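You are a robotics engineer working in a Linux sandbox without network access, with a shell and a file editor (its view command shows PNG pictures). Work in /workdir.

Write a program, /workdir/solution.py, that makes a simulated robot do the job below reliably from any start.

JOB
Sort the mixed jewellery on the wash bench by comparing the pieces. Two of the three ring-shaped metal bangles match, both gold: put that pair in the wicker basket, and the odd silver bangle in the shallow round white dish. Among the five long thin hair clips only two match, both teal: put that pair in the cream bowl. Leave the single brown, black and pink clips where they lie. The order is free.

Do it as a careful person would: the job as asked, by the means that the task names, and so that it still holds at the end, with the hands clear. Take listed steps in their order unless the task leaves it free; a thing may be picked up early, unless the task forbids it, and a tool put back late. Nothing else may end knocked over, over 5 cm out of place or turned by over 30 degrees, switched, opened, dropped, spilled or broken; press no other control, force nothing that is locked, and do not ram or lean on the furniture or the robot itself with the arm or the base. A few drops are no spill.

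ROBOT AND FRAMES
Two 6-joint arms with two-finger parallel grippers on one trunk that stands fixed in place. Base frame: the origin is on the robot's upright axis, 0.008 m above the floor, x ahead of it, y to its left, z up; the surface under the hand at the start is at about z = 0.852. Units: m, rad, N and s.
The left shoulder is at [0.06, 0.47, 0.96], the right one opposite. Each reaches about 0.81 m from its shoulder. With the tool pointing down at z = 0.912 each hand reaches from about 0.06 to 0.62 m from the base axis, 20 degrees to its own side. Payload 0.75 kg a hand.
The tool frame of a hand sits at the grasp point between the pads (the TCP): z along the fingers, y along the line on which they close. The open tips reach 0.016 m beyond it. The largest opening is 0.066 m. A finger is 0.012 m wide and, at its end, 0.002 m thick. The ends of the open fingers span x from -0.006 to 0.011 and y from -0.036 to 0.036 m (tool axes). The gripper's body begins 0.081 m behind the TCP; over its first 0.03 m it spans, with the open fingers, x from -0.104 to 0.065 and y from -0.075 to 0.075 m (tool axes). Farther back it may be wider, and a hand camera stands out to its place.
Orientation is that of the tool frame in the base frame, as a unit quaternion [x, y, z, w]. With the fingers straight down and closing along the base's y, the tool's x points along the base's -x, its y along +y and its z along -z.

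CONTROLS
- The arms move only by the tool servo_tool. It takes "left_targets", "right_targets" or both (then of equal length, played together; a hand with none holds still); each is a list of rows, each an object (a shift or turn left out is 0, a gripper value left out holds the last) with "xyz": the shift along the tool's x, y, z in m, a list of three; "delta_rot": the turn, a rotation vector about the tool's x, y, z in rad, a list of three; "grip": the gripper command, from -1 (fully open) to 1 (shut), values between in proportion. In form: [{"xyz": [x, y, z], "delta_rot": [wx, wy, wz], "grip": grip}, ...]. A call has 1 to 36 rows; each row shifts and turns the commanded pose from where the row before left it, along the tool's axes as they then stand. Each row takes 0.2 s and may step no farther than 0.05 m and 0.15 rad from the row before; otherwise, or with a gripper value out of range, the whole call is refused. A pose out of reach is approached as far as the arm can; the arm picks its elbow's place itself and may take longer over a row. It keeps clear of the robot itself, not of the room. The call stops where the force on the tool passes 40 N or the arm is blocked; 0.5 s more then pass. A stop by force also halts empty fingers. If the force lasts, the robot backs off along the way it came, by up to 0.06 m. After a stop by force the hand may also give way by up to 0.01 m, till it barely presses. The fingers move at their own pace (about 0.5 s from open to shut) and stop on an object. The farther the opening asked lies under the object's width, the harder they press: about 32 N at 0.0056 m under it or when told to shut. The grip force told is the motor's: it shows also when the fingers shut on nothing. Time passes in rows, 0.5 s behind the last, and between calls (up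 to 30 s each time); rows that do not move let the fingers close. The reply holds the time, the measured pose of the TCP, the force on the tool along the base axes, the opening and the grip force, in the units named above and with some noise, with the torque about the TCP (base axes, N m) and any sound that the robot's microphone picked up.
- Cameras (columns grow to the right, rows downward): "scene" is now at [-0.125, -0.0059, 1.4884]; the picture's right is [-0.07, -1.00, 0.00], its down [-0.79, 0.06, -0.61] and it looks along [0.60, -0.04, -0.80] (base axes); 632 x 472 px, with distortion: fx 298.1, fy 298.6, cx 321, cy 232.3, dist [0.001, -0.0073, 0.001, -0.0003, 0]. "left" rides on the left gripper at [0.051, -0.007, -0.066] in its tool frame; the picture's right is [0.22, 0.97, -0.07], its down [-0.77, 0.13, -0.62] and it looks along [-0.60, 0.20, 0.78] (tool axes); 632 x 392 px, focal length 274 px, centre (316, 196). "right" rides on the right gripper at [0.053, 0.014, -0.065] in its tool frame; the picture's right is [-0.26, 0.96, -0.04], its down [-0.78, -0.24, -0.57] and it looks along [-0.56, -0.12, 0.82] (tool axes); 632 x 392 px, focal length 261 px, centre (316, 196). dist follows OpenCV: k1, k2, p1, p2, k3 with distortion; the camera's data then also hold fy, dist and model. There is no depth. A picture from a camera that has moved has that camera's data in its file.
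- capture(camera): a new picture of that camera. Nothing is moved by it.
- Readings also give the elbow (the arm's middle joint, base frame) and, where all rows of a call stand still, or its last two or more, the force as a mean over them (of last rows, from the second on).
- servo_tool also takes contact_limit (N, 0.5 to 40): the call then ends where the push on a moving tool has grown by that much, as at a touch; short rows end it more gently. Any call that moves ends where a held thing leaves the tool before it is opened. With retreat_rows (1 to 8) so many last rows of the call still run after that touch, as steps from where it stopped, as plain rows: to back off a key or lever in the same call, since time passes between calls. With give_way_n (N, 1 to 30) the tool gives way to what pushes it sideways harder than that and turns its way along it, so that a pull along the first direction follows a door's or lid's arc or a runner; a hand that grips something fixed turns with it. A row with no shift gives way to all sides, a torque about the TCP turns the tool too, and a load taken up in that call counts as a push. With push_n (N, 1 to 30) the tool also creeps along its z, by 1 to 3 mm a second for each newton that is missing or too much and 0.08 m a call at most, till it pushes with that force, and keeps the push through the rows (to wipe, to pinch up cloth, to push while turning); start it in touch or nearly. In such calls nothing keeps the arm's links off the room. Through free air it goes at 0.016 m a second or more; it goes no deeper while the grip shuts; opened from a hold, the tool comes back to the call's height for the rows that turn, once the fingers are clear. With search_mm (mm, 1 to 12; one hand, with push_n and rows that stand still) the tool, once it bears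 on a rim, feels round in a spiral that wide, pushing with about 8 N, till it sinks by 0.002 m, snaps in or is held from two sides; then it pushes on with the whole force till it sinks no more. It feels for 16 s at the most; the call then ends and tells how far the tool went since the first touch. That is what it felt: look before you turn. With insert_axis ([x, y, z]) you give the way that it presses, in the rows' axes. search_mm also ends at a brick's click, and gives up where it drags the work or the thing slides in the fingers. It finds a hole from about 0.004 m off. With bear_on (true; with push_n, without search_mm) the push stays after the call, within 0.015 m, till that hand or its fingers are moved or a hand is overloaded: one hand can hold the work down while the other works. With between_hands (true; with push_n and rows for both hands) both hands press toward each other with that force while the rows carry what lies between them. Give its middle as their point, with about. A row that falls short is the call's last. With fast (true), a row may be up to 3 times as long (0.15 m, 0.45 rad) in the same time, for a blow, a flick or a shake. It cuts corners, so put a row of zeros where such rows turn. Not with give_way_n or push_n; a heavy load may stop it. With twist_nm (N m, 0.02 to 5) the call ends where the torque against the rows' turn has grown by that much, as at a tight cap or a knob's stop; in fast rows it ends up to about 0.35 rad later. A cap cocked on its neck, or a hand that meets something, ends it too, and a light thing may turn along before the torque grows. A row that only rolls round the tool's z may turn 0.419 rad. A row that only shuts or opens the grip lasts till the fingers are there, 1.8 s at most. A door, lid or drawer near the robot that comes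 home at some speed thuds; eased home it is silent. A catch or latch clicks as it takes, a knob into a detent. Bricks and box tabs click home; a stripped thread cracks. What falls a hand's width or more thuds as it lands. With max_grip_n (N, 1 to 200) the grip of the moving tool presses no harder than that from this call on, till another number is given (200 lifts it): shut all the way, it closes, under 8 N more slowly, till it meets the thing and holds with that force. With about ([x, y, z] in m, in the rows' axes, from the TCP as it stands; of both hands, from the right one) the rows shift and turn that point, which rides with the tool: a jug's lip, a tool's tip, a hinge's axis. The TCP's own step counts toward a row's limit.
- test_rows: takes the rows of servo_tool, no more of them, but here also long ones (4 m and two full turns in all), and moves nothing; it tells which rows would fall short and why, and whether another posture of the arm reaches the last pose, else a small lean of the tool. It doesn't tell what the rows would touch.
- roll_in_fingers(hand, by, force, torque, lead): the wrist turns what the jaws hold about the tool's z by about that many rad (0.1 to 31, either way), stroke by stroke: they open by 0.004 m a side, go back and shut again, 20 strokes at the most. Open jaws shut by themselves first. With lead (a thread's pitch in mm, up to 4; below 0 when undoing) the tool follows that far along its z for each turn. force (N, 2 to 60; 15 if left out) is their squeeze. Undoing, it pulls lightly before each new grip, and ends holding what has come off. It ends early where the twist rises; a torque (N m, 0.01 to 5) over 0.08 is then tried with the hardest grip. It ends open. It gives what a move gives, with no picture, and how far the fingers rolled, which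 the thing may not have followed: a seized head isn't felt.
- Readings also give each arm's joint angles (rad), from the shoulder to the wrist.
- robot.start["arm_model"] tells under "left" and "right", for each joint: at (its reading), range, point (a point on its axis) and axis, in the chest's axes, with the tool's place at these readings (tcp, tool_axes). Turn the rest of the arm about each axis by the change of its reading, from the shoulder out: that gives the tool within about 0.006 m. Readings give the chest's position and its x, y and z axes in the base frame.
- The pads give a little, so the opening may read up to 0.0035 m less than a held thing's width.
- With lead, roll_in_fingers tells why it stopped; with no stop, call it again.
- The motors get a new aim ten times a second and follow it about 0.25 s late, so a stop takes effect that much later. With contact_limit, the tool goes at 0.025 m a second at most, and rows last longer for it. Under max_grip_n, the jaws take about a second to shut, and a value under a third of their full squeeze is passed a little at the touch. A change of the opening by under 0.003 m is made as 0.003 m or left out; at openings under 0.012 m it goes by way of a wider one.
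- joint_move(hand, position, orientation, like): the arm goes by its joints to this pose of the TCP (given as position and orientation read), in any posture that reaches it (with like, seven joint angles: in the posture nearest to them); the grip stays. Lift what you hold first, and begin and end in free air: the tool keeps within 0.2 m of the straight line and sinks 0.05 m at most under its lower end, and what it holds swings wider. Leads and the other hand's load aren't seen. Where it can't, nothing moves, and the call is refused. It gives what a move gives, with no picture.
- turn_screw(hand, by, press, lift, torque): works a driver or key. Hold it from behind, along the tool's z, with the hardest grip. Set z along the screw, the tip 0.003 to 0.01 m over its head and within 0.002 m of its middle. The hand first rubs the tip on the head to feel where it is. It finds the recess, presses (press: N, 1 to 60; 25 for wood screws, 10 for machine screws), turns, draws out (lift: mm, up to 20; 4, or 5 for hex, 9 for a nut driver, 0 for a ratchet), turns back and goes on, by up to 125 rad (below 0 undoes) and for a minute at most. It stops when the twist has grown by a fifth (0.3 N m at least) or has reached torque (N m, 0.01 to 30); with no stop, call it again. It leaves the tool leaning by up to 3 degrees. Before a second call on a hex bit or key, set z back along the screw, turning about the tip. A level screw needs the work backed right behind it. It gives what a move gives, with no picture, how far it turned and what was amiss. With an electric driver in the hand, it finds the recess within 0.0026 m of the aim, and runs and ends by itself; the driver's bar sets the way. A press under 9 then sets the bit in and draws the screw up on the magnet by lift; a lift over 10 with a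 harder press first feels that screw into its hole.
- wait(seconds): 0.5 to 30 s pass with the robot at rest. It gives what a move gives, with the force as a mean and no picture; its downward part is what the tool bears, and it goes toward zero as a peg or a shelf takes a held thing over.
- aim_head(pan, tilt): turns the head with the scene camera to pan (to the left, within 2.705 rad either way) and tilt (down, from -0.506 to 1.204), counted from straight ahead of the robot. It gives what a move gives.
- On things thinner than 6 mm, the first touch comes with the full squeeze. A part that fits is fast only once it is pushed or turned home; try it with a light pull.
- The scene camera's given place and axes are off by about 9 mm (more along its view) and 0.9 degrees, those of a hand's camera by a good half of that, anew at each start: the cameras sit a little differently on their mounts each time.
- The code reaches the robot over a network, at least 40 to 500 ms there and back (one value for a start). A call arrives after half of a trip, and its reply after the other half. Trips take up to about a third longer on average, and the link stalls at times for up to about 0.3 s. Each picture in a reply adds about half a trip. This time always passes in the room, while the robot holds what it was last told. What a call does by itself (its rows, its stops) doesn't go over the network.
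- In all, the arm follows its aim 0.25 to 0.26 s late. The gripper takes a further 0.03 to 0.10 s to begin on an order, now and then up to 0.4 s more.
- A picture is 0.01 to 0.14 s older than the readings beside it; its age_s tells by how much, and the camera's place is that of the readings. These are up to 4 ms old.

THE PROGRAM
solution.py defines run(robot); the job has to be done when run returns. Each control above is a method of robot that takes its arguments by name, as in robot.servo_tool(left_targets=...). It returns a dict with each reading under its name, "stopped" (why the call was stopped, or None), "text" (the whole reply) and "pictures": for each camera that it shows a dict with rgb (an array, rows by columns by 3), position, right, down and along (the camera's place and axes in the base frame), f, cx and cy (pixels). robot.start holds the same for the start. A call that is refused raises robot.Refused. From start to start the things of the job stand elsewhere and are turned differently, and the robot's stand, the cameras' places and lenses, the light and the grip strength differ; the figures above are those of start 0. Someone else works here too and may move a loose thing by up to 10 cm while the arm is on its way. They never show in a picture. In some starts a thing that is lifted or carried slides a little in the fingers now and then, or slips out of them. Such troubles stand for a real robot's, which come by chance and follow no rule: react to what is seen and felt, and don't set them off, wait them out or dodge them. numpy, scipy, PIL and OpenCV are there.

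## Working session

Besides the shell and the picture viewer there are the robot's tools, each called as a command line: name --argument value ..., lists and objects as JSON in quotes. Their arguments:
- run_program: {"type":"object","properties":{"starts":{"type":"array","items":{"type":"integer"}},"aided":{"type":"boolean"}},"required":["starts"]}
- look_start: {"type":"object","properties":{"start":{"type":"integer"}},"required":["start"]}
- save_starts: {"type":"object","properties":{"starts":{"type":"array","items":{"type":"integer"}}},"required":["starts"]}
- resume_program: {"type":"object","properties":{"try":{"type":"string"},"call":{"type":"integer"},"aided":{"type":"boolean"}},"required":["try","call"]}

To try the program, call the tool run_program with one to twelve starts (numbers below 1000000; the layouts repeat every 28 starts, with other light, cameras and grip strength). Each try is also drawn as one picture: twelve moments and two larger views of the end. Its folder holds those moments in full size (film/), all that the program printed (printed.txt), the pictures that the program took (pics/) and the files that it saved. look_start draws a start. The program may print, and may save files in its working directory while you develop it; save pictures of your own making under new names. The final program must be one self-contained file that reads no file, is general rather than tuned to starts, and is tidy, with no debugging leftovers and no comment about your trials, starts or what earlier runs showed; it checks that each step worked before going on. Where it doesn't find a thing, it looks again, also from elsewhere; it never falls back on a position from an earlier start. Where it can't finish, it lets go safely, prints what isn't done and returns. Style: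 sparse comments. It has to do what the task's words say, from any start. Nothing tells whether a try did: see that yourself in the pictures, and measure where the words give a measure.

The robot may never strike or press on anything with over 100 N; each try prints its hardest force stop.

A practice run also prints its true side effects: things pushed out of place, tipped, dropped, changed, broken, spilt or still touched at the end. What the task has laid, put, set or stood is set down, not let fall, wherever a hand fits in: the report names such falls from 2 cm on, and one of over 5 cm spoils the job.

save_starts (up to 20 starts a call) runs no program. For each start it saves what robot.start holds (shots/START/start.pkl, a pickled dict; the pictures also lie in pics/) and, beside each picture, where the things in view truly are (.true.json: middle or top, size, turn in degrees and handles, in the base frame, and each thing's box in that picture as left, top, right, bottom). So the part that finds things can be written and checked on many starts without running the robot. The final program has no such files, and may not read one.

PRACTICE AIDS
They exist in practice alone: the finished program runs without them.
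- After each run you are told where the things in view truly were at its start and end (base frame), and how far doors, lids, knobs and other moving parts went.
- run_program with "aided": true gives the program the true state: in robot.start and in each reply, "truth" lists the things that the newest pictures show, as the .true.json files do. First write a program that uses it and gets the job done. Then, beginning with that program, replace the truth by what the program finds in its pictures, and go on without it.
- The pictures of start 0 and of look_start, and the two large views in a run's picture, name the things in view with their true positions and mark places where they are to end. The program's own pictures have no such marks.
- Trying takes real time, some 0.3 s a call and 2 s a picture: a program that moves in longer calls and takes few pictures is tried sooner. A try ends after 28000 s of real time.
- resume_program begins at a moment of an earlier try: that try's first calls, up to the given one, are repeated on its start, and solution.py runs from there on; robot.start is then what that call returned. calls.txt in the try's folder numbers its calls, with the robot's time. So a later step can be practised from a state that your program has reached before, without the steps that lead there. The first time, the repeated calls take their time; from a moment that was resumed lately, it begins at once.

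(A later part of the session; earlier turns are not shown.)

run_program --starts '[14,16,18,20,21,22,23,24,25,26,27]' --aided true

```text
start 14: the program ran to its end; ended at 270 s after 278 calls; force stops 0; side effects: none; picture: runs/018_start14/film.png
truly, at the start (base frame, m): bangle middle [0.5, 0.241, 0.875], turned 157.0 degrees; guest basket top [0.42, 0.064, 0.875], turned 2.0 degrees; bangle middle [0.349, 0.207, 0.875], turned 91.0 degrees; hair clip middle [0.37, -0.272, 0.871], turned -78.0 degrees; salts bowl top [0.365, -0.101, 0.874], turned 180.0 degrees; hair clip middle [0.321, -0.226, 0.871], turned -97.0 degrees; bangle middle [0.527, -0.123, 0.875], turned 46.0 degrees; spare soap dish top [0.608, 0.025, 0.874], turned -103.0 degrees; hair clip middle [0.449, -0.379, 0.871], turned 59.0 degrees; hair clip middle [0.504, 0.431, 0.871], turned 46.0 degrees; hair clip middle [0.283, -0.206, 0.871], turned 91.0 degrees; hair clip jaw middle [0.284, -0.209, 0.879], turned to -0.0 degrees (shut 0.0, open 19.0); hair clip jaw middle [0.321, -0.223, 0.879], turned to -0.0 degrees (shut 0.0, open 19.0); salts bowl middle [0.365, -0.101, 0.896], turned 180.0 degrees; hair clip jaw middle [0.37, -0.269, 0.879], turned to -0.0 degrees (shut 0.0, open 19.0); hair clip jaw middle [0.448, -0.382, 0.879], turned to -0.0 degrees (shut 0.0, open 19.0)
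truly, at the end (base frame, m): bangle middle [0.459, 0.073, 0.881], turned -179.0 degrees; guest basket top [0.419, 0.062, 0.875], turned 2.0 degrees; bangle middle [0.38, 0.05, 0.881], turned 82.0 degrees; hair clip middle [0.366, -0.105, 0.902], turned -115.0 degrees; salts bowl top [0.366, -0.102, 0.874], turned 178.0 degrees; hair clip middle [0.365, -0.107, 0.89], turned -118.0 degrees; bangle middle [0.602, 0.026, 0.88], turned 45.0 degrees; spare soap dish top [0.606, 0.026, 0.874], turned -103.0 degrees; hair clip middle [0.449, -0.379, 0.871], turned 59.0 degrees; hair clip middle [0.283, -0.206, 0.871], turned 91.0 degrees; hair clip jaw middle [0.448, -0.382, 0.879], turned to -0.0 degrees (shut 0.0, open 19.0); hand lotion pump middle [0.574, -0.512, 1.036], slid to -0.0 (shut 0.0, open 0.013); hair clip jaw middle [0.502, 0.429, 0.879], turned to -0.0 degrees (shut 0.0, open 19.0); hair clip jaw middle [0.284, -0.209, 0.879], turned to -0.0 degrees (shut 0.0, open 19.0); pot lid middle [0.536, -0.348, 0.914], turned -96.0 degrees; hand lotion bottle middle [0.574, -0.503, 0.94], turned -6.0 degrees
truly, parts that move: hair clip jaw turns from 0 (shut) to 19 (open) degrees: -0 at the start, -0 to -0 on the way, -0 at the end; hair clip jaw turns from 0 (shut) to 19 (open) degrees: -0 at the start, -0 to -0 on the way, -0 at the end; hair clip jaw turns from 0 (shut) to 19 (open) degrees: -0 at the start, -0 to -0 on the way, -0 at the end; hair clip jaw turns from 0 (shut) to 19 (open) degrees: -0 at the start, -0 to -0 on the way, -0 at the end; hair clip jaw turns from 0 (shut) to 19 (open) degrees: -0 at the start, -0 to -0 on the way, -0 at the end; hand lotion pump slides from 0 (shut) to 13 (open) mm: -0 at the start, -0 to -0 on the way, -0 at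 the end; soap blanks drawer slides from 0 (shut) to 328 (open) mm: 0 at the start, 0 to 0 on the way, 0 at the end; hair clip jaw turns from 0 (shut) to 19 (open) degrees: -0 at the start, -0 to -0 on the way, -0 at the end
All five pieces are sorted.

start 16: the program ran to its end; ended at 367 s after 318 calls; force stops 0; side effects: none; picture: runs/018_start16/film.png
truly, at the start (base frame, m): bangle middle [0.405, 0.333, 0.875], turned 41.0 degrees; guest basket top [0.336, 0.143, 0.875], turned 5.0 degrees; bangle middle [0.282, 0.358, 0.875], turned -89.0 degrees; hair clip middle [0.377, -0.153, 0.871], turned -21.0 degrees; salts bowl top [0.386, -0.065, 0.874], turned -94.0 degrees; hair clip middle [0.311, -0.251, 0.871], turned 87.0 degrees; bangle middle [0.542, -0.02, 0.875], turned -159.0 degrees; spare soap dish top [0.575, 0.108, 0.873], turned -82.0 degrees; hair clip middle [0.402, 0.478, 0.871], turned -31.0 degrees; hair clip middle [0.311, -0.12, 0.871], turned -93.0 degrees; hair clip jaw middle [0.312, -0.117, 0.878], turned to -0.0 degrees (shut 0.0, open 19.0); guest basket middle [0.336, 0.143, 0.895], turned 5.0 degrees; salts bowl middle [0.386, -0.065, 0.896], turned -94.0 degrees; hair clip jaw middle [0.374, -0.152, 0.878], turned to -0.0 degrees (shut 0.0, open 19.0); hair clip jaw middle [0.311, -0.254, 0.878], turned to -0.0 degrees (shut 0.0, open 19.0); water jug middle [0.555, 0.28, 0.932], turned -124.0 degrees
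truly, at the end (base frame, m): bangle middle [0.289, 0.151, 0.881], turned 58.0 degrees; guest basket top [0.336, 0.143, 0.875], turned 5.0 degrees; bangle middle [0.37, 0.163, 0.881], turned -122.0 degrees; hair clip middle [0.394, -0.046, 0.899], turned 22.0 degrees; salts bowl top [0.39, -0.06, 0.874], turned -95.0 degrees; hair clip middle [0.391, -0.066, 0.893], turned 58.0 degrees; bangle middle [0.576, 0.105, 0.88], turned -137.0 degrees; spare soap dish top [0.576, 0.108, 0.873], turned -82.0 degrees; hair clip middle [0.402, 0.478, 0.871], turned -31.0 degrees; hair clip middle [0.311, -0.12, 0.871], turned -93.0 degrees; hair clip jaw middle [0.4, 0.479, 0.878], turned to -0.0 degrees (shut 0.0, open 19.0); hair clip jaw middle [0.432, -0.297, 0.878], turned to -0.0 degrees (shut 0.0, open 19.0); wooden spatula middle [0.488, 0.469, 0.871], turned -80.0 degrees; face mask cup middle [0.556, 0.445, 0.899], turned -84.0 degrees; guest basket middle [0.336, 0.143, 0.895], turned 5.0 degrees; water jug middle [0.555, 0.28, 0.932], turned -124.0 degrees
truly, parts that move: hair clip jaw turns from 0 (shut) to 19 (open) degrees: -0 at the start, -0 to -0 on the way, -0 at the end; hair clip jaw turns from 0 (shut) to 19 (open) degrees: -0 at the start, -0 to -0 on the way, -0 at the end; hair clip jaw turns from 0 (shut) to 19 (open) degrees: -0 at the start, -0 to -0 on the way, -0 at the end; hair clip jaw turns from 0 (shut) to 19 (open) degrees: -0 at the start, -0 to -0 on the way, -0 at the end; hair clip jaw turns from 0 (shut) to 19 (open) degrees: -0 at the start, -0 to -0 on the way, -0 at the end; soap blanks drawer slides from 0 (shut) to 328 (open) mm: 0 at the start, 0 to 0 on the way, 0 at the end; hair clip jaw turns from 0 (shut) to 19 (open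) degrees: -0 at the start, -0 to -0 on the way, -0 at the end; hair clip jaw turns from 0 (shut) to 19 (open) degrees: -0 at the start, -0 to -0 on the way, -0 at the end
All five pieces are sorted.

start 18: the program ran to its end; ended at 288 s after 287 calls; force stops 0; side effects: none; picture: runs/018_start18/film.png
truly, at the start (base frame, m): bangle middle [0.439, 0.328, 0.862], turned 7.0 degrees; guest basket top [0.37, 0.154, 0.862], turned 180.0 degrees; bangle middle [0.35, 0.309, 0.862], turned 75.0 degrees; hair clip middle [0.405, -0.281, 0.857], turned 88.0 degrees; salts bowl top [0.413, -0.07, 0.86], turned -113.0 degrees; hair clip middle [0.27, -0.249, 0.857], turned -5.0 degrees; bangle middle [0.537, -0.033, 0.862], turned 16.0 degrees; spare soap dish top [0.563, 0.085, 0.86], turned -83.0 degrees; hair clip middle [0.371, -0.309, 0.857], turned -120.0 degrees; hair clip middle [0.39, 0.414, 0.857], turned -123.0 degrees; hair clip middle [0.287, -0.099, 0.857], turned -129.0 degrees; hair clip jaw middle [0.289, -0.096, 0.865], turned to -0.0 degrees (shut 0.0, open 19.0); guest basket middle [0.37, 0.154, 0.883], turned 180.0 degrees; salts bowl middle [0.413, -0.07, 0.882], turned -113.0 degrees; hair clip jaw middle [0.267, -0.248, 0.865], turned to -0.0 degrees (shut 0.0, open 19.0); hair clip jaw middle [0.405, -0.284, 0.865], turned to -0.0 degrees (shut 0.0, open 19.0)
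truly, at the end (base frame, m): bangle middle [0.321, 0.133, 0.868], turned -16.0 degrees; guest basket top [0.37, 0.154, 0.862], turned 180.0 degrees; bangle middle [0.412, 0.135, 0.868], turned 103.0 degrees; hair clip middle [0.405, -0.076, 0.895], turned 103.0 degrees; salts bowl top [0.411, -0.071, 0.86], turned -112.0 degrees; bangle middle [0.561, 0.085, 0.867], turned 10.0 degrees; spare soap dish top [0.563, 0.085, 0.86], turned -83.0 degrees; hair clip middle [0.37, -0.304, 0.857], turned -115.0 degrees; hair clip middle [0.39, 0.414, 0.857], turned -123.0 degrees; hair clip middle [0.287, -0.099, 0.857], turned -129.0 degrees; hair clip jaw middle [0.392, 0.417, 0.865], turned to -0.0 degrees (shut 0.0, open 19.0); hair clip jaw middle [0.371, -0.302, 0.865], turned to -0.0 degrees (shut 0.0, open 19.0); hand lotion pump middle [0.579, -0.464, 1.022], slid to -0.0 (shut 0.0, open 0.013); monday lid middle [0.508, -0.588, 0.873], turned to -0.0 degrees (shut 0.0, open 120.0); hand lotion bottle middle [0.579, -0.455, 0.926], turned -5.0 degrees; tuesday lid middle [0.508, -0.609, 0.873], turned to -0.0 degrees (shut 0.0, open 120.0)
truly, parts that move: hair clip jaw turns from 0 (shut) to 19 (open) degrees: -0 at the start, -0 to -0 on the way, -0 at the end; hair clip jaw turns from 0 (shut) to 19 (open) degrees: -0 at the start, -0 to -0 on the way, -0 at the end; hair clip jaw turns from 0 (shut) to 19 (open) degrees: -0 at the start, -0 to -0 on the way, -0 at the end; hair clip jaw turns from 0 (shut) to 19 (open) degrees: -0 at the start, -0 to -0 on the way, -0 at the end; hair clip jaw turns from 0 (shut) to 19 (open) degrees: -0 at the start, -0 to -0 on the way, -0 at the end; monday lid turns from 0 (shut) to 120 (open) degrees: -0 at the start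, -0 to -0 on the way, -0 at the end; hand lotion pump slides from 0 (shut) to 13 (open) mm: -0 at the start, -0 to -0 on the way, -0 at the end; hair clip jaw turns from 0 (shut) to 19 (open) degrees: -0 at the start, -0 to -0 on the way, -0 at the end
All five pieces are sorted.

start 20: the program ran to its end; ended at 254 s after 247 calls; force stops 0; side effects: none; picture: runs/018_start20/film.png
truly, at the start (base frame, m): bangle middle [0.422, 0.256, 0.86], turned -108.0 degrees; guest basket top [0.37, 0.1, 0.86], turned -164.0 degrees; bangle middle [0.316, 0.337, 0.86], turned 138.0 degrees; hair clip middle [0.461, -0.19, 0.855], turned 5.0 degrees; salts bowl top [0.372, -0.097, 0.858], turned 124.0 degrees; hair clip middle [0.361, -0.29, 0.855], turned -169.0 degrees; bangle middle [0.507, -0.086, 0.86], turned -172.0 degrees; spare soap dish top [0.576, 0.089, 0.858], turned -102.0 degrees; hair clip middle [0.465, -0.247, 0.855], turned 62.0 degrees; hair clip middle [0.42, 0.435, 0.855], turned 7.0 degrees; hair clip middle [0.291, -0.19, 0.855], turned 59.0 degrees; hair clip jaw middle [0.29, -0.192, 0.862], turned to -0.0 degrees (shut 0.0, open 19.0); salts bowl middle [0.372, -0.097, 0.879], turned 124.0 degrees; guest basket middle [0.37, 0.1, 0.878], turned -164.0 degrees; hair clip jaw middle [0.364, -0.29, 0.862], turned to -0.0 degrees (shut 0.0, open 19.0); hair clip jaw middle [0.459, -0.19, 0.862], turned to -0.0 degrees (shut 0.0, open 19.0)
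truly, at the end (base frame, m): bangle middle [0.323, 0.101, 0.866], turned -32.0 degrees; guest basket top [0.371, 0.1, 0.86], turned -164.0 degrees; bangle middle [0.406, 0.114, 0.866], turned 97.0 degrees; hair clip middle [0.367, -0.095, 0.885], turned -36.0 degrees; salts bowl top [0.37, -0.096, 0.858], turned 125.0 degrees; hair clip middle [0.366, -0.099, 0.874], turned -138.0 degrees; bangle middle [0.577, 0.087, 0.865], turned -92.0 degrees; spare soap dish top [0.576, 0.089, 0.858], turned -102.0 degrees; hair clip middle [0.465, -0.247, 0.855], turned 62.0 degrees; hair clip middle [0.42, 0.435, 0.855], turned 7.0 degrees; hair clip middle [0.291, -0.19, 0.855], turned 59.0 degrees; hair clip jaw middle [0.417, 0.434, 0.862], turned to -0.0 degrees (shut 0.0, open 19.0); wooden spatula middle [0.501, 0.411, 0.855], turned -81.0 degrees; hair clip jaw middle [0.29, -0.192, 0.862], turned to -0.0 degrees (shut 0.0, open 19.0); hair clip jaw middle [0.464, -0.249, 0.862], turned to -0.0 degrees (shut 0.0, open 19.0); cleaning sponge middle [0.515, 0.613, 0.871]
truly, parts that move: hair clip jaw turns from 0 (shut) to 19 (open) degrees: -0 at the start, -0 to -0 on the way, -0 at the end; hair clip jaw turns from 0 (shut) to 19 (open) degrees: -0 at the start, -0 to -0 on the way, -0 at the end; hair clip jaw turns from 0 (shut) to 19 (open) degrees: -0 at the start, -0 to -0 on the way, -0 at the end; hair clip jaw turns from 0 (shut) to 19 (open) degrees: -0 at the start, -0 to -0 on the way, -0 at the end; hair clip jaw turns from 0 (shut) to 19 (open) degrees: -0 at the start, -0 to -0 on the way, -0 at the end; soap blanks drawer slides from 0 (shut) to 328 (open) mm: 0 at the start, 0 to 0 on the way, 0 at the end; hair clip jaw turns from 0 (shut) to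 19 (open) degrees: -0 at the start, -0 to -0 on the way, -0 at the end; wax drawer slides from 0 (shut) to 328 (open) mm: 0 at the start, 0 to 0 on the way, 0 at the end
All five pieces are sorted.

start 21: the program ran to its end; ended at 251 s after 257 calls; force stops 0; side effects: none; picture: runs/018_start21/film.png
truly, at the start (base frame, m): bangle middle [0.448, 0.204, 0.861], turned -1.0 degrees; guest basket top [0.381, 0.064, 0.861], turned 1.0 degrees; bangle middle [0.331, 0.259, 0.861], turned 36.0 degrees; hair clip middle [0.35, -0.214, 0.857], turned 164.0 degrees; salts bowl top [0.356, -0.11, 0.86], turned -98.0 degrees; hair clip middle [0.364, -0.26, 0.857], turned -155.0 degrees; bangle middle [0.506, -0.083, 0.861], turned 43.0 degrees; spare soap dish top [0.572, 0.026, 0.86], turned -90.0 degrees; hair clip middle [0.344, -0.442, 0.857], turned 157.0 degrees; hair clip middle [0.303, 0.436, 0.857], turned -62.0 degrees; hair clip middle [0.266, -0.079, 0.857], turned 98.0 degrees; salts bowl middle [0.356, -0.11, 0.881], turned -98.0 degrees; hair clip jaw middle [0.352, -0.215, 0.864], turned to -0.0 degrees (shut 0.0, open 19.0); hair clip jaw middle [0.266, -0.082, 0.864], turned to -0.0 degrees (shut 0.0, open 19.0); guest basket middle [0.381, 0.064, 0.879], turned 1.0 degrees; hair clip jaw middle [0.366, -0.259, 0.864], turned to -0.0 degrees (shut 0.0, open 19.0)
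truly, at the end (base frame, m): bangle middle [0.347, 0.051, 0.867], turned -54.0 degrees; guest basket top [0.381, 0.064, 0.861], turned 1.0 degrees; bangle middle [0.415, 0.074, 0.867], turned 6.0 degrees; hair clip middle [0.356, -0.103, 0.885], turned 156.0 degrees; salts bowl top [0.356, -0.111, 0.86], turned -99.0 degrees; hair clip middle [0.351, -0.113, 0.875], turned -135.0 degrees; bangle middle [0.574, 0.027, 0.866], turned 36.0 degrees; spare soap dish top [0.572, 0.026, 0.86], turned -90.0 degrees; hair clip middle [0.344, -0.442, 0.857], turned 157.0 degrees; hair clip middle [0.303, 0.436, 0.857], turned -62.0 degrees; hair clip middle [0.266, -0.079, 0.857], turned 98.0 degrees; hair clip jaw middle [0.302, 0.439, 0.864], turned to -0.0 degrees (shut 0.0, open 19.0); hair clip jaw middle [0.346, -0.444, 0.864], turned to -0.0 degrees (shut 0.0, open 19.0); hand lotion pump middle [0.574, -0.492, 1.022], slid to -0.0 (shut 0.0, open 0.013); pot lid middle [0.523, -0.332, 0.9], turned -92.0 degrees; hand balm pot middle [0.523, -0.332, 0.878], turned -92.0 degrees
truly, parts that move: hair clip jaw turns from 0 (shut) to 19 (open) degrees: -0 at the start, -0 to -0 on the way, -0 at the end; hair clip jaw turns from 0 (shut) to 19 (open) degrees: -0 at the start, -0 to -0 on the way, -0 at the end; hair clip jaw turns from 0 (shut) to 19 (open) degrees: -0 at the start, -0 to -0 on the way, -0 at the end; hair clip jaw turns from 0 (shut) to 19 (open) degrees: -0 at the start, -0 to -0 on the way, -0 at the end; hair clip jaw turns from 0 (shut) to 19 (open) degrees: -0 at the start, -0 to -0 on the way, -0 at the end; hand lotion pump slides from 0 (shut) to 13 (open) mm: -0 at the start, -0 to -0 on the way, -0 at the end; soap blanks drawer slides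 from 0 (shut) to 328 (open) mm: 0 at the start, 0 to 0 on the way, 0 at the end; hair clip jaw turns from 0 (shut) to 19 (open) degrees: -0 at the start, -0 to -0 on the way, -0 at the end
All five pieces are sorted.

start 22: the program ran to its end; ended at 300 s after 251 calls; force stops 0; side effects: none; picture: runs/018_start22/film.png
truly, at the start (base frame, m): bangle middle [0.541, 0.339, 0.867], turned 161.0 degrees; guest basket top [0.425, 0.054, 0.867], turned -3.0 degrees; bangle middle [0.377, 0.203, 0.867], turned 136.0 degrees; hair clip middle [0.448, -0.351, 0.863], turned 20.0 degrees; salts bowl top [0.411, -0.101, 0.866], turned 54.0 degrees; hair clip middle [0.29, -0.264, 0.863], turned 54.0 degrees; bangle middle [0.524, -0.125, 0.867], turned -94.0 degrees; spare soap dish top [0.631, -0.002, 0.866], turned -97.0 degrees; hair clip middle [0.421, -0.467, 0.863], turned 173.0 degrees; hair clip middle [0.383, 0.375, 0.863], turned -1.0 degrees; hair clip middle [0.328, -0.109, 0.863], turned -98.0 degrees; hair clip jaw middle [0.329, -0.106, 0.87], turned to -0.0 degrees (shut 0.0, open 19.0); salts bowl middle [0.411, -0.101, 0.886], turned 54.0 degrees; hair clip jaw middle [0.288, -0.267, 0.87], turned to -0.0 degrees (shut 0.0, open 19.0); guest basket middle [0.425, 0.054, 0.886], turned -3.0 degrees; hair clip jaw middle [0.446, -0.352, 0.87], turned to -0.0 degrees (shut 0.0, open 19.0)
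truly, at the end (base frame, m): bangle middle [0.462, 0.059, 0.873], turned -180.0 degrees; guest basket top [0.424, 0.053, 0.867], turned -3.0 degrees; bangle middle [0.383, 0.042, 0.873], turned 84.0 degrees; hair clip middle [0.403, -0.099, 0.888], turned 49.0 degrees; salts bowl top [0.411, -0.101, 0.866], turned 53.0 degrees; hair clip middle [0.413, -0.106, 0.881], turned 108.0 degrees; bangle middle [0.627, -0.002, 0.872], turned -127.0 degrees; spare soap dish top [0.631, -0.002, 0.866], turned -97.0 degrees; hair clip middle [0.421, -0.467, 0.863], turned 173.0 degrees; hair clip middle [0.383, 0.375, 0.863], turned -1.0 degrees; hair clip middle [0.328, -0.109, 0.863], turned -98.0 degrees; hair clip jaw middle [0.381, 0.375, 0.87], turned to -0.0 degrees (shut 0.0, open 19.0); hair clip jaw middle [0.423, -0.467, 0.87], turned to -0.0 degrees (shut 0.0, open 19.0); hand lotion pump middle [0.603, -0.512, 1.028], slid to -0.0 (shut 0.0, open 0.013); pot lid middle [0.558, -0.35, 0.901], turned -94.0 degrees; hand balm pot middle [0.558, -0.35, 0.882], turned -94.0 degrees
truly, parts that move: hair clip jaw turns from 0 (shut) to 19 (open) degrees: -0 at the start, -0 to -0 on the way, -0 at the end; hair clip jaw turns from 0 (shut) to 19 (open) degrees: -0 at the start, -0 to -0 on the way, -0 at the end; hair clip jaw turns from 0 (shut) to 19 (open) degrees: -0 at the start, -0 to -0 on the way, -0 at the end; hair clip jaw turns from 0 (shut) to 19 (open) degrees: -0 at the start, -0 to -0 on the way, -0 at the end; hair clip jaw turns from 0 (shut) to 19 (open) degrees: -0 at the start, -0 to -0 on the way, -0 at the end; hand lotion pump slides from 0 (shut) to 13 (open) mm: -0 at the start, -0 to -0 on the way, -0 at the end; soap blanks drawer slides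 from 0 (shut) to 328 (open) mm: 0 at the start, 0 to 0 on the way, 0 at the end; hair clip jaw turns from 0 (shut) to 19 (open) degrees: -0 at the start, -0 to -0 on the way, -0 at the end
All five pieces are sorted.

start 23: the program ran to its end; ended at 231 s after 245 calls; force stops 0; side effects: none; picture: runs/018_start23/film.png
truly, at the start (base frame, m): bangle middle [0.407, 0.185, 0.865], turned -102.0 degrees; guest basket top [0.357, 0.023, 0.865], turned 0.0 degrees; bangle middle [0.328, 0.159, 0.865], turned -80.0 degrees; hair clip middle [0.457, -0.199, 0.86], turned -95.0 degrees; salts bowl top [0.349, -0.16, 0.863], turned -112.0 degrees; hair clip middle [0.407, -0.298, 0.86], turned 5.0 degrees; bangle middle [0.516, -0.108, 0.865], turned -78.0 degrees; spare soap dish top [0.568, 0.012, 0.863], turned -77.0 degrees; hair clip middle [0.399, -0.342, 0.86], turned -154.0 degrees; hair clip middle [0.378, 0.439, 0.86], turned -107.0 degrees; hair clip middle [0.254, -0.253, 0.86], turned 89.0 degrees; guest basket middle [0.357, 0.023, 0.885], turned 0.0 degrees; salts bowl middle [0.349, -0.16, 0.885], turned -112.0 degrees; hair clip jaw middle [0.254, -0.255, 0.868], turned to -0.0 degrees (shut 0.0, open 19.0); hair clip jaw middle [0.404, -0.298, 0.868], turned to -0.0 degrees (shut 0.0, open 19.0); hair clip jaw middle [0.457, -0.196, 0.868], turned to -0.0 degrees (shut 0.0, open 19.0)
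truly, at the end (base frame, m): bangle middle [0.423, 0.022, 0.871], turned -95.0 degrees; guest basket top [0.356, 0.023, 0.865], turned 0.0 degrees; bangle middle [0.343, 0.011, 0.871], turned -125.0 degrees; hair clip middle [0.355, -0.158, 0.895], turned -48.0 degrees; salts bowl top [0.349, -0.16, 0.863], turned -112.0 degrees; hair clip middle [0.349, -0.16, 0.884], turned 29.0 degrees; bangle middle [0.568, 0.008, 0.87], turned -83.0 degrees; spare soap dish top [0.568, 0.012, 0.863], turned -78.0 degrees; hair clip middle [0.399, -0.342, 0.86], turned -154.0 degrees; hair clip middle [0.378, 0.439, 0.86], turned -107.0 degrees; hair clip middle [0.254, -0.253, 0.86], turned 89.0 degrees; hair clip jaw middle [0.378, 0.442, 0.868], turned to -0.0 degrees (shut 0.0, open 19.0); hair clip jaw middle [0.402, -0.34, 0.868], turned to -0.0 degrees (shut 0.0, open 19.0); hair clip jaw middle [0.254, -0.255, 0.868], turned to -0.0 degrees (shut 0.0, open 19.0); hand lotion pump middle [0.563, -0.518, 1.025], slid to -0.0 (shut 0.0, open 0.013); pot lid middle [0.511, -0.359, 0.899], turned -91.0 degrees
truly, parts that move: hair clip jaw turns from 0 (shut) to 19 (open) degrees: -0 at the start, -0 to -0 on the way, -0 at the end; hair clip jaw turns from 0 (shut) to 19 (open) degrees: -0 at the start, -0 to -0 on the way, -0 at the end; hair clip jaw turns from 0 (shut) to 19 (open) degrees: -0 at the start, -0 to -0 on the way, -0 at the end; hair clip jaw turns from 0 (shut) to 19 (open) degrees: -0 at the start, -0 to -0 on the way, -0 at the end; hair clip jaw turns from 0 (shut) to 19 (open) degrees: -0 at the start, -0 to -0 on the way, -0 at the end; hand lotion pump slides from 0 (shut) to 13 (open) mm: -0 at the start, -0 to -0 on the way, -0 at the end;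 hair clip jaw turns from 0 (shut) to 19 (open) degrees: -0 at the start, -0 to -0 on the way, -0 at the end; soap blanks drawer slides from 0 (shut) to 328 (open) mm: 0 at the start, 0 to 0 on the way, 0 at the end
All five pieces are sorted.

start 24: the program ran to its end; ended at 233 s after 234 calls; force stops 0; side effects: none; picture: runs/018_start24/film.png
truly, at the start (base frame, m): bangle middle [0.469, 0.383, 0.866], turned 161.0 degrees; guest basket top [0.395, 0.167, 0.867], turned -11.0 degrees; bangle middle [0.309, 0.351, 0.866], turned 162.0 degrees; hair clip middle [0.481, -0.18, 0.862], turned 91.0 degrees; salts bowl top [0.406, -0.028, 0.865], turned 0.0 degrees; hair clip middle [0.4, -0.16, 0.862], turned -160.0 degrees; bangle middle [0.526, -0.03, 0.866], turned -59.0 degrees; spare soap dish top [0.59, 0.141, 0.865], turned -98.0 degrees; hair clip middle [0.381, -0.226, 0.862], turned 40.0 degrees; hair clip middle [0.409, 0.493, 0.862], turned 127.0 degrees; hair clip middle [0.319, -0.029, 0.862], turned -109.0 degrees; guest basket middle [0.395, 0.167, 0.887], turned -11.0 degrees; hair clip jaw middle [0.32, -0.026, 0.869], turned to -0.0 degrees (shut 0.0, open 19.0); salts bowl middle [0.406, -0.028, 0.886], turned 0.0 degrees; hair clip jaw middle [0.403, -0.159, 0.869], turned to -0.0 degrees (shut 0.0, open 19.0); hair clip jaw middle [0.379, -0.228, 0.869], turned to -0.0 degrees (shut 0.0, open 19.0)
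truly, at the end (base frame, m): bangle middle [0.358, 0.182, 0.873], turned -155.0 degrees; guest basket top [0.396, 0.167, 0.867], turned -11.0 degrees; bangle middle [0.443, 0.167, 0.873], turned 139.0 degrees; hair clip middle [0.41, -0.021, 0.891], turned 127.0 degrees; salts bowl top [0.402, -0.03, 0.865], turned 1.0 degrees; bangle middle [0.594, 0.142, 0.871], turned -82.0 degrees; spare soap dish top [0.59, 0.141, 0.865], turned -98.0 degrees; hair clip middle [0.381, -0.226, 0.862], turned 40.0 degrees; hair clip middle [0.409, 0.493, 0.862], turned 127.0 degrees; hair clip middle [0.319, -0.029, 0.862], turned -109.0 degrees; hair clip jaw middle [0.41, 0.491, 0.869], turned to -0.0 degrees (shut 0.0, open 19.0); hair clip jaw middle [0.379, -0.228, 0.869], turned to -0.0 degrees (shut 0.0, open 19.0); hand lotion pump middle [0.594, -0.391, 1.027], slid to -0.0 (shut 0.0, open 0.013); monday lid middle [0.532, -0.519, 0.878], turned to -0.0 degrees (shut 0.0, open 120.0); tuesday lid middle [0.532, -0.54, 0.878], turned to -0.0 degrees (shut 0.0, open 120.0); wooden spatula middle [0.537, 0.488, 0.862], turned -87.0 degrees
truly, parts that move: hair clip jaw turns from 0 (shut) to 19 (open) degrees: -0 at the start, -0 to -0 on the way, -0 at the end; hair clip jaw turns from 0 (shut) to 19 (open) degrees: -0 at the start, -0 to -0 on the way, -0 at the end; hair clip jaw turns from 0 (shut) to 19 (open) degrees: -0 at the start, -0 to -0 on the way, -0 at the end; hair clip jaw turns from 0 (shut) to 19 (open) degrees: -0 at the start, -0 to -0 on the way, -0 at the end; hand lotion pump slides from 0 (shut) to 13 (open) mm: -0 at the start, -0 to -0 on the way, -0 at the end; monday lid turns from 0 (shut) to 120 (open) degrees: -0 at the start, -0 to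 -0 on the way, -0 at the end; tuesday lid turns from 0 (shut) to 120 (open) degrees: -0 at the start, -0 to -0 on the way, -0 at the end; soap blanks drawer slides from 0 (shut) to 328 (open) mm: 0 at the start, 0 to 0 on the way, 0 at the end
All five pieces are sorted.

start 25: the program ran to its end; ended at 241 s after 249 calls; force stops 0; side effects: none; picture: runs/018_start25/film.png
truly, at the start (base frame, m): bangle middle [0.508, 0.328, 0.866], turned -50.0 degrees; guest basket top [0.377, 0.022, 0.866], turned 174.0 degrees; bangle middle [0.491, 0.186, 0.866], turned 64.0 degrees; hair clip middle [0.45, -0.274, 0.862], turned -32.0 degrees; salts bowl top [0.394, -0.163, 0.865], turned -82.0 degrees; hair clip middle [0.293, -0.293, 0.862], turned 76.0 degrees; bangle middle [0.532, -0.218, 0.866], turned -97.0 degrees; spare soap dish top [0.597, -0.048, 0.865], turned -96.0 degrees; hair clip middle [0.359, -0.513, 0.862], turned -161.0 degrees; hair clip middle [0.383, 0.398, 0.862], turned 19.0 degrees; hair clip middle [0.318, -0.169, 0.862], turned -99.0 degrees; hair clip jaw middle [0.318, -0.167, 0.869], turned to -0.0 degrees (shut 0.0, open 19.0); guest basket middle [0.377, 0.022, 0.884], turned 174.0 degrees; salts bowl middle [0.394, -0.163, 0.887], turned -82.0 degrees; hair clip jaw middle [0.293, -0.296, 0.869], turned to -0.0 degrees (shut 0.0, open 19.0); hair clip jaw middle [0.448, -0.273, 0.869], turned to -0.0 degrees (shut 0.0, open 19.0)
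truly, at the end (base frame, m): bangle middle [0.414, 0.016, 0.872], turned -79.0 degrees; guest basket top [0.378, 0.023, 0.866], turned 174.0 degrees; bangle middle [0.334, 0.007, 0.872], turned 26.0 degrees; hair clip middle [0.39, -0.167, 0.898], turned -20.0 degrees; salts bowl top [0.394, -0.163, 0.865], turned -82.0 degrees; hair clip middle [0.395, -0.165, 0.886], turned 76.0 degrees; bangle middle [0.598, -0.05, 0.871], turned -92.0 degrees; spare soap dish top [0.597, -0.048, 0.865], turned -96.0 degrees; hair clip middle [0.359, -0.513, 0.862], turned -161.0 degrees; hair clip middle [0.383, 0.398, 0.862], turned 19.0 degrees; hair clip middle [0.318, -0.169, 0.862], turned -99.0 degrees; hair clip jaw middle [0.361, -0.512, 0.869], turned to -0.0 degrees (shut 0.0, open 19.0); hair clip jaw middle [0.381, 0.397, 0.869], turned to -0.0 degrees (shut 0.0, open 19.0); pot lid middle [0.552, -0.392, 0.904], turned -95.0 degrees; hair clip jaw middle [0.318, -0.167, 0.869], turned to -0.0 degrees (shut 0.0, open 19.0); hair clip jaw middle [0.386, -0.165, 0.904], turned to -0.0 degrees (shut 0.0, open 19.0)
truly, parts that move: hair clip jaw turns from 0 (shut) to 19 (open) degrees: -0 at the start, -0 to -0 on the way, -0 at the end; hair clip jaw turns from 0 (shut) to 19 (open) degrees: -0 at the start, -0 to -0 on the way, -0 at the end; hair clip jaw turns from 0 (shut) to 19 (open) degrees: -0 at the start, -0 to -0 on the way, -0 at the end; hair clip jaw turns from 0 (shut) to 19 (open) degrees: -0 at the start, -0 to -0 on the way, -0 at the end; hair clip jaw turns from 0 (shut) to 19 (open) degrees: -0 at the start, -0 to -0 on the way, -0 at the end; hair clip jaw turns from 0 (shut) to 19 (open) degrees: -0 at the start, -0 to -0 on the way, -0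 at the end; soap blanks drawer slides from 0 (shut) to 328 (open) mm: 0 at the start, 0 to 0 on the way, 0 at the end; wax drawer slides from 0 (shut) to 328 (open) mm: 0 at the start, 0 to 0 on the way, 0 at the end
All five pieces are sorted.

start 26: the program ran to its end; ended at 399 s after 298 calls; force stops 0; side effects: none; picture: runs/018_start26/film.png
truly, at the start (base frame, m): bangle middle [0.499, 0.38, 0.867], turned 178.0 degrees; guest basket top [0.444, 0.202, 0.867], turned -6.0 degrees; bangle middle [0.386, 0.372, 0.867], turned 0.0 degrees; hair clip middle [0.494, -0.14, 0.862], turned -75.0 degrees; salts bowl top [0.436, -0.01, 0.866], turned -83.0 degrees; hair clip middle [0.325, -0.211, 0.862], turned 25.0 degrees; bangle middle [0.559, 0.003, 0.867], turned 81.0 degrees; spare soap dish top [0.626, 0.147, 0.865], turned -98.0 degrees; hair clip middle [0.42, -0.162, 0.862], turned 147.0 degrees; hair clip middle [0.313, 0.014, 0.862], turned 118.0 degrees; hair clip jaw middle [0.314, 0.012, 0.87], turned to -0.0 degrees (shut 0.0, open 19.0); hair clip jaw middle [0.323, -0.212, 0.87], turned to -0.0 degrees (shut 0.0, open 19.0); guest basket middle [0.444, 0.202, 0.885], turned -6.0 degrees; salts bowl middle [0.436, -0.01, 0.888], turned -83.0 degrees; hair clip jaw middle [0.423, -0.164, 0.87], turned to -0.0 degrees (shut 0.0, open 19.0); hair clip jaw middle [0.493, -0.137, 0.87], turned to -0.0 degrees (shut 0.0, open 19.0)
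truly, at the end (base frame, m): bangle middle [0.489, 0.199, 0.873], turned 172.0 degrees; guest basket top [0.444, 0.202, 0.867], turned -6.0 degrees; bangle middle [0.404, 0.191, 0.873], turned -41.0 degrees; hair clip middle [0.41, -0.039, 0.892], turned -52.0 degrees; salts bowl top [0.415, -0.035, 0.866], turned -82.0 degrees; hair clip middle [0.421, -0.032, 0.882], turned 57.0 degrees; bangle middle [0.622, 0.147, 0.872], turned 144.0 degrees; spare soap dish top [0.626, 0.147, 0.865], turned -98.0 degrees; hair clip middle [0.516, 0.47, 0.862], turned 47.0 degrees; hair clip middle [0.313, 0.014, 0.862], turned 118.0 degrees; hair clip jaw middle [0.514, 0.468, 0.87], turned to -0.0 degrees (shut 0.0, open 19.0); monday lid middle [0.525, -0.503, 0.878], turned to -0.0 degrees (shut 0.0, open 120.0); tuesday lid middle [0.524, -0.523, 0.878], turned to -0.0 degrees (shut 0.0, open 120.0); wednesday lid middle [0.522, -0.544, 0.878], turned to -0.0 degrees (shut 0.0, open 120.0); hand lotion pump middle [0.6, -0.381, 1.027], slid to -0.0 (shut 0.0, open 0.013); thursday lid middle [0.521, -0.565, 0.878], turned to -0.0 degrees (shut 0.0, open 120.0)
truly, parts that move: hair clip jaw turns from 0 (shut) to 19 (open) degrees: -0 at the start, -0 to -0 on the way, -0 at the end; hair clip jaw turns from 0 (shut) to 19 (open) degrees: -0 at the start, -0 to -0 on the way, -0 at the end; hair clip jaw turns from 0 (shut) to 19 (open) degrees: -0 at the start, -0 to -0 on the way, -0 at the end; hair clip jaw turns from 0 (shut) to 19 (open) degrees: -0 at the start, -0 to -0 on the way, -0 at the end; hair clip jaw turns from 0 (shut) to 19 (open) degrees: -0 at the start, -0 to -0 on the way, -0 at the end; monday lid turns from 0 (shut) to 120 (open) degrees: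 -0 at the start, -0 to -0 on the way, -0 at the end; tuesday lid turns from 0 (shut) to 120 (open) degrees: -0 at the start, -0 to -0 on the way, -0 at the end; wednesday lid turns from 0 (shut) to 120 (open) degrees: -0 at the start, -0 to -0 on the way, -0 at the end
All five pieces are sorted.

start 27: the program ran to its end; ended at 343 s after 296 calls; force stops 0; side effects: none; picture: runs/018_start27/film.png
truly, at the start (base frame, m): bangle middle [0.449, 0.235, 0.866], turned -171.0 degrees; guest basket top [0.359, 0.041, 0.866], turned -179.0 degrees; bangle middle [0.311, 0.236, 0.866], turned -62.0 degrees; hair clip middle [0.428, -0.273, 0.862], turned 52.0 degrees; salts bowl top [0.355, -0.143, 0.865], turned 170.0 degrees; hair clip middle [0.249, -0.188, 0.862], turned -94.0 degrees; bangle middle [0.479, -0.116, 0.866], turned -100.0 degrees; spare soap dish top [0.555, 0.077, 0.864], turned -103.0 degrees; hair clip middle [0.345, -0.39, 0.862], turned -58.0 degrees; hair clip middle [0.342, 0.457, 0.862], turned 86.0 degrees; hair clip middle [0.271, -0.093, 0.862], turned -94.0 degrees; guest basket middle [0.359, 0.041, 0.885], turned -179.0 degrees; salts bowl middle [0.355, -0.143, 0.887], turned 170.0 degrees; hair clip jaw middle [0.249, -0.185, 0.869], turned to -0.0 degrees (shut 0.0, open 19.0); hair clip jaw middle [0.271, -0.09, 0.869], turned to -0.0 degrees (shut 0.0, open 19.0); hair clip jaw middle [0.426, -0.276, 0.869], turned to -0.0 degrees (shut 0.0, open 19.0)
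truly, at the end (base frame, m): bangle middle [0.404, 0.057, 0.872], turned -163.0 degrees; guest basket top [0.359, 0.041, 0.866], turned -179.0 degrees; bangle middle [0.322, 0.048, 0.872], turned -96.0 degrees; hair clip middle [0.349, -0.145, 0.892], turned 21.0 degrees; salts bowl top [0.353, -0.154, 0.865], turned 169.0 degrees; hair clip middle [0.353, -0.159, 0.881], turned -101.0 degrees; bangle middle [0.556, 0.077, 0.871], turned -112.0 degrees; spare soap dish top [0.555, 0.077, 0.864], turned -103.0 degrees; hair clip middle [0.345, -0.39, 0.862], turned -58.0 degrees; hair clip middle [0.342, 0.457, 0.862], turned 86.0 degrees; hair clip middle [0.271, -0.093, 0.862], turned -94.0 degrees; hair clip jaw middle [0.342, 0.454, 0.869], turned to -0.0 degrees (shut 0.0, open 19.0); hair clip jaw middle [0.343, -0.388, 0.869], turned to -0.0 degrees (shut 0.0, open 19.0); hand lotion pump middle [0.557, -0.471, 1.027], slid to -0.0 (shut 0.0, open 0.013); pot lid middle [0.512, -0.309, 0.901], turned -94.0 degrees; hand lotion bottle middle [0.557, -0.463, 0.93], turned -4.0 degrees
truly, parts that move: hair clip jaw turns from 0 (shut) to 19 (open) degrees: -0 at the start, -0 to -0 on the way, -0 at the end; hair clip jaw turns from 0 (shut) to 19 (open) degrees: -0 at the start, -0 to -0 on the way, -0 at the end; hair clip jaw turns from 0 (shut) to 19 (open) degrees: -0 at the start, -0 to -0 on the way, -0 at the end; hair clip jaw turns from 0 (shut) to 19 (open) degrees: -0 at the start, -0 to -0 on the way, -0 at the end; hair clip jaw turns from 0 (shut) to 19 (open) degrees: -0 at the start, -0 to -0 on the way, -0 at the end; hand lotion pump slides from 0 (shut) to 13 (open) mm: -0 at the start, -0 to -0 on the way, -0 at the end; soap blanks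 drawer slides from 0 (shut) to 328 (open) mm: 0 at the start, 0 to 0 on the way, 0 at the end; hair clip jaw turns from 0 (shut) to 19 (open) degrees: -0 at the start, -0 to -0 on the way, -0 at the end
A move ended early: stopped in row 1 (right hand): the held thing left the tool; the commanded pose is now the measured one
The silver bangle slipped out of the fingers.
All five pieces are sorted.
```

```bash
cd /workdir && python3 dev/brief.py 18
```

```text
== runs/018_start14
6 gold 0.352,0.212 l p0 r0 c0.17 .85 .82 T1,-1,0 shut5 rel0.2 set1,-1,-1 .76
50 gold 0.507,0.248 l p10 r0 c0.53 .85 .70 .76 T1,2,4 shut6 rel0.4 set1,0,-1 .72
99 teal 0.325,-0.227 r p0 r0 c3.21 .81
103 teal 0.346,-0.233 r p-10 r0 c2.82 .75 .52
113 teal 0.325,-0.227 r p0 r0 c3.21 .52
117 teal 0.325,-0.215 r p0 r0 c3.06 .70 .56 .57 T-1,-1,1 shut12 rel0.7 rim-4,16,-2(0.44) set1,-1,0 cov1.2
158 teal 0.398,-0.218 r p0 r0 c3.84 .82
164 teal 0.398,-0.194 r p0 r0 c4.23 .76 .79 T-2,-1,0 shut12 rel3.7 rim-2,13,-4(0.58) set1,2,10 cov1.3
208 silver 0.533,-0.123 r p47 r0 c6.94 .67
214 silver 0.541,-0.123, r p47 r8 c7.25 .64 .53 .51 .53 T2,1,2 shut6 rel4.8 rim-2,-6,-3(0.52) set2,-2,0 NONE .86
== runs/018_start16
7 gold 0.295,0.354 l p0 r0 c0.06 .85 .83 T-2,2,2 shut4 rel0.1 set-1,-1,-3 .67
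56 gold 0.419,0.330 l p0 r0 c0.29 .84 .81 T0,0,2 shut4 rel0.3 set1,1,-4 .69
107 teal 0.327,-0.262 r p0 r0 c0.95 .76
111 teal 0.322,-0.255 r p0 r0 c0.93 .80 NONE
122 teal 0.320,-0.329 r p0 r0 c0.99 .77
127 teal 0.319,-0.321 r p0 r0 c0.96 .80 .61 .67 T-1,0,1 shut12 rel0.8 rim-10,4,-5(0.17) set0,1,-1 cov1.1
173 teal 0.390,-0.159 r p20 r-8 c10.2 .82
181 teal 0.373,-0.146 r p20 r8 c15.2 .63
193 teal 0.372,-0.146 r p10 r8 c15.0 .74 .74 .72 T-1,0,0 shut12 nccbowl-0.05 rel3.2 rim-10,6,-7(0.32) set0,-1,0 cov2.3
251 silver 0.558,-0.024 l p41 r-8 c4.30 .74 .59 NONE
268 silver 0.560,-0.022 l p41 r-8 c4.65 .74 .54 NONE
287 silver 0.560,-0.022 l p35 r-16 c4.76 .73 .63 .59 .58 T-6,5,18
311 silver 0.559,-0.023 l p41 r-8 c4.74 .80 .63 .64 .51 T5,6,10 shut5 rel2.6 rim-6,0,-2(0.71) set-1,-2,1 .60
== runs/018_start18
6 gold 0.433,0.322 l p0 r0 c0.07 .86 .80 .80 T1,0,0 shut7 rel0.1 set0,0,3 .77
57 gold 0.345,0.304 l p0 r0 c0.27 .83 NONE
69 gold 0.421,0.325 l p0 r0 c0.16 .83 .80 T0,-2,2 shut6 rel0.2 set2,0,1 .73
114 teal 0.400,-0.291 r p0 r0 c4.54 .81 .72 T2,1,11 shut0
143 teal 0.260,-0.257 r p0 r0 c1.10 .60 .79 T0,0,-2 shut12 rel1.0 rim0,2,-5(0.74) set0,2,-1 cov1.2
186 teal 0.394,-0.286 r p0 r0 c6.74 .82 .68 .70 T1,1,0 shut12 rel2.9 rim0,8,0(0.52) set0,1,10 cov2.6
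234 silver 0.535,-0.040 l p47 r-16 c6.02 .80 .74 .54 .72 T0,0,-1 shut5 rel3.0 rim6,0,6(0.48) set1,-1,6 .74
== runs/018_start20
7 gold 0.323,0.336 l p0 r0 c0.12 .90 .86 .85 T-2,-1,0 shut4 rel0.1 set0,-1,-3 .75
58 gold 0.430,0.258 l p0 r0 c0.45 .85 .77 T-1,0,2 shut6 rel0.4 set1,-1,1 .69
106 teal 0.373,-0.287 r p0 r0 c1.44 .78 .73 .67 T-1,1,1 shut11 rel1.4 rim-2,-6,1(0.46) set0,1,0 cov1.0
149 teal 0.468,-0.188 r p10 r0 c5.81 .74 .66 .65 T0,1,-1 shut11 rel3.3 rim0,-8,-2(0.59) set4,-1,1 cov2.2
199 silver 0.517,-0.083 l p47 r8 c6.10 .83 .66 T0,-4,7 shut5 rel3.1 rim-4,-6,7(0.69) set0,0,0 .78
== runs/018_start21
6 gold 0.327,0.255 l p0 r0 c0.15 .82 .78 .76 T0,1,4 shut4 rel0.2 set0,-1,-1 .70
53 gold 0.439,0.201 l p0 r0 c0.43 .84 .83 T-1,-1,1 shut4 rel0.3 set2,0,-2 .74
99 teal 0.354,-0.253 r p0 r0 c2.14 .81 .78 T-1,-1,-1 shut11 rel1.6 rim2,-4,2(0.81) set1,0,1 cov0.9
143 teal 0.341,-0.208 r p-10 r0 c4.78 .67 .57 .51 NONE
159 teal 0.341,-0.208 r p-10 r8 c5.33 .81 .78 T-1,0,1 shut11 rel3.5 rim2,-1,2(0.65) set0,0,2 cov2.2
206 silver 0.493,-0.080 r p41 r0 c4.95 .80 .72 T2,0,4 shut6 rel3.6 rim-7,-6,5(0.79) set0,-1,1 .58
== runs/018_start22
8 gold 0.396,0.212 l p10 r0 c0.22 .89
14 gold 0.396,0.212 l p10 r0 c0.22 .85 .83 T0,0,0 shut5 rel0.2 set1,-2,0 .86
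72 gold 0.563,0.352 l p20 r0 c0.57 .86 .77 T0,-1,4 shut6 rel0.2 set0,0,-2 .71
134 teal 0.309,-0.263 r p0 r0 c2.02 .75 .65 T-1,0,0 shut11 rel2.0 rim3,4,4(0.47) set1,2,0 cov0.9
186 teal 0.470,-0.351 r p0 r0 c3.45 .82 .73 T-1,0,-1 shut11 rel2.9 rim-3,2,2(0.68) set-1,2,17 cov2.2
236 silver 0.554,-0.122 r p47 r0 c8.68 .79 .74 .75 T0,1,-2 shut4 rel6.3 rim-2,3,3(0.52) set1,-1,0 .56
== runs/018_start23
6 gold 0.344,0.158 l p10 r0 c0.25 .90 .84 T0,-1,1 shut4 rel0.1 set0,-1,-1 .74
51 gold 0.426,0.185 l p20 r0 c0.59 .81 .79 T0,-1,0 shut4 rel0.3 set1,-1,-1 .66
99 teal 0.424,-0.312 r p0 r-8 c4.59 .64 .66 T-3,0,-1 shut12 rel0.8 rim4,2,-6(0.67) set0,1,1 cov1.2
140 teal 0.477,-0.209 r p0 r0 c3.83 .83 .63 T-1,-1,0 shut12 rel2.6 rim-2,-5,0(0.38) set2,2,1 cov2.7
185 silver 0.539,-0.116 r p41 r0 c6.55 .81 .81 T1,1,2 shut3 rel5.0 rim0,2,-3(0.84) set0,-1,-3 .66
== runs/018_start24
6 gold 0.299,0.350 l p0 r0 c0.10 .78 .80 T-1,2,1 shut6 rel0.1 set0,0,-1 .73
53 gold 0.458,0.382 l p0 r0 c0.37 .84 .83 T0,0,2 shut6 rel0.3 set1,0,1 .79
98 teal 0.395,-0.156 r p10 r0 c3.76 .76 .72 .70 T0,0,1 shut11 rel1.7 rim-6,-2,6(0.71) set1,0,1 cov1.1
140 teal 0.474,-0.177 r p-10 r-8 c5.90 .79 .68 T0,-1,0 shut11 rel3.5 rim-4,0,0(0.38) set1,-1,-1 cov2.3
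188 silver 0.523,-0.025 l p35 r0 c5.24 .83 .84 T1,-1,5 shut3 rel3.2 rim5,3,-1(0.57) set0,0,-2 .75
== runs/018_start25
7 gold 0.501,0.325 l p10 r0 c0.25 .86 .79 T0,-1,1 shut4 rel0.2 set1,-2,2 .66
57 gold 0.488,0.183 l p10 r0 c0.41 .91 .74 T-1,-1,4 shut4 rel0.3 set0,-1,-2 .75
104 teal 0.294,-0.305 r p0 r0 c0.92 .84 .67 .68 T0,0,1 shut12 rel0.9 rim1,0,0(0.43) set1,1,0 cov1.2
144 teal 0.451,-0.282 r p0 r0 c4.15 .81 .55 .60 T-1,2,1 shut12 rel3.6 rim2,-4,-4(0.46) set0,1,2 cov2.2
192 silver 0.535,-0.225 r p35 r0 c3.99 .83 .81 .78 T0,1,2 shut5 rel3.0 rim8,2,1(0.46) set2,0,0 .71
== runs/018_start26
8 gold 0.395,0.372 l p0 r0 c0.17 .87 .83 T-2,-1,2 shut4 rel0.2 set1,-2,-2 .77
65 gold 0.507,0.381 l p0 r0 c0.37 .85 .77 T-1,0,6 shut5 rel0.3 set0,0,0 .80
123 teal 0.325,-0.207 r p10 r0 c1.59 .83
128 teal 0.325,-0.214 r p10 r0 c1.53 .79 NONE
139 teal 0.320,-0.155 r p10 r0 c1.54 .82 .60 .62 T-1,0,-4 shut12 rel1.2 rim4,-4,-4(0.43) set-1,1,0 cov1.3
199 teal 0.495,-0.136 r p0 r-8 c5.40 .66 .59 .56 T-1,1,-2 shut12 rel4.1 rim-6,-6,-1(0.21) set0,0,-1 cov2.2 I1
269 silver 0.565,0.009 l p41 r0 c10.4 .56
275 silver 0.586,-0.023 l p41 r-16 c7.32 NONE I1
289 silver 0.565,0.010 l p41 r0 c10.4 NONE I1
305 silver 0.566,0.010 l p35 r8 c9.85 .75 .56 .55 .55 T4,0,18
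336 silver 0.566,0.010, l p35 r8 c4.28 .80 .65 .62 .65 T5,-1,6 shut4 rel2.6 rim-3,7,-3(0.75) set0,0,0 .76
== runs/018_start27
7 gold 0.306,0.242 l p0 r0 c0.10 .81 .85 .84 T-1,-1,4 shut4 rel0.1 set-1,0,-5 .77
70 gold 0.444,0.242 l p10 r0 c0.49 .83 .80 .78 T0,0,-1 shut7 rel0.4 set0,-1,-1 .62
131 teal 0.245,-0.180 r p10 r0 c1.49 .81 .78 .78 .77 T0,0,-2 shut12 rel0.8 rim-1,-6,-2(0.58) set0,-1,-2 cov1.3
190 teal 0.422,-0.267 r p10 r-8 c6.46 .79 .63 T0,1,-1 shut12 rel3.2 rim0,-6,0(0.82) set1,1,0 cov2.5
241 silver 0.475,-0.107 r p41 r0 c7.96 .80 .72 .66 T1,1,0 shut5 rel5.2 STOP@277.7 LOST
282 silver 0.472,-0.106 r p41 r0 c7.09 .82 .71 .65 .68 T2,0,-1 shut4 rel5.1 rim6,-2,-2(0.86) set1,0,0 .63
```

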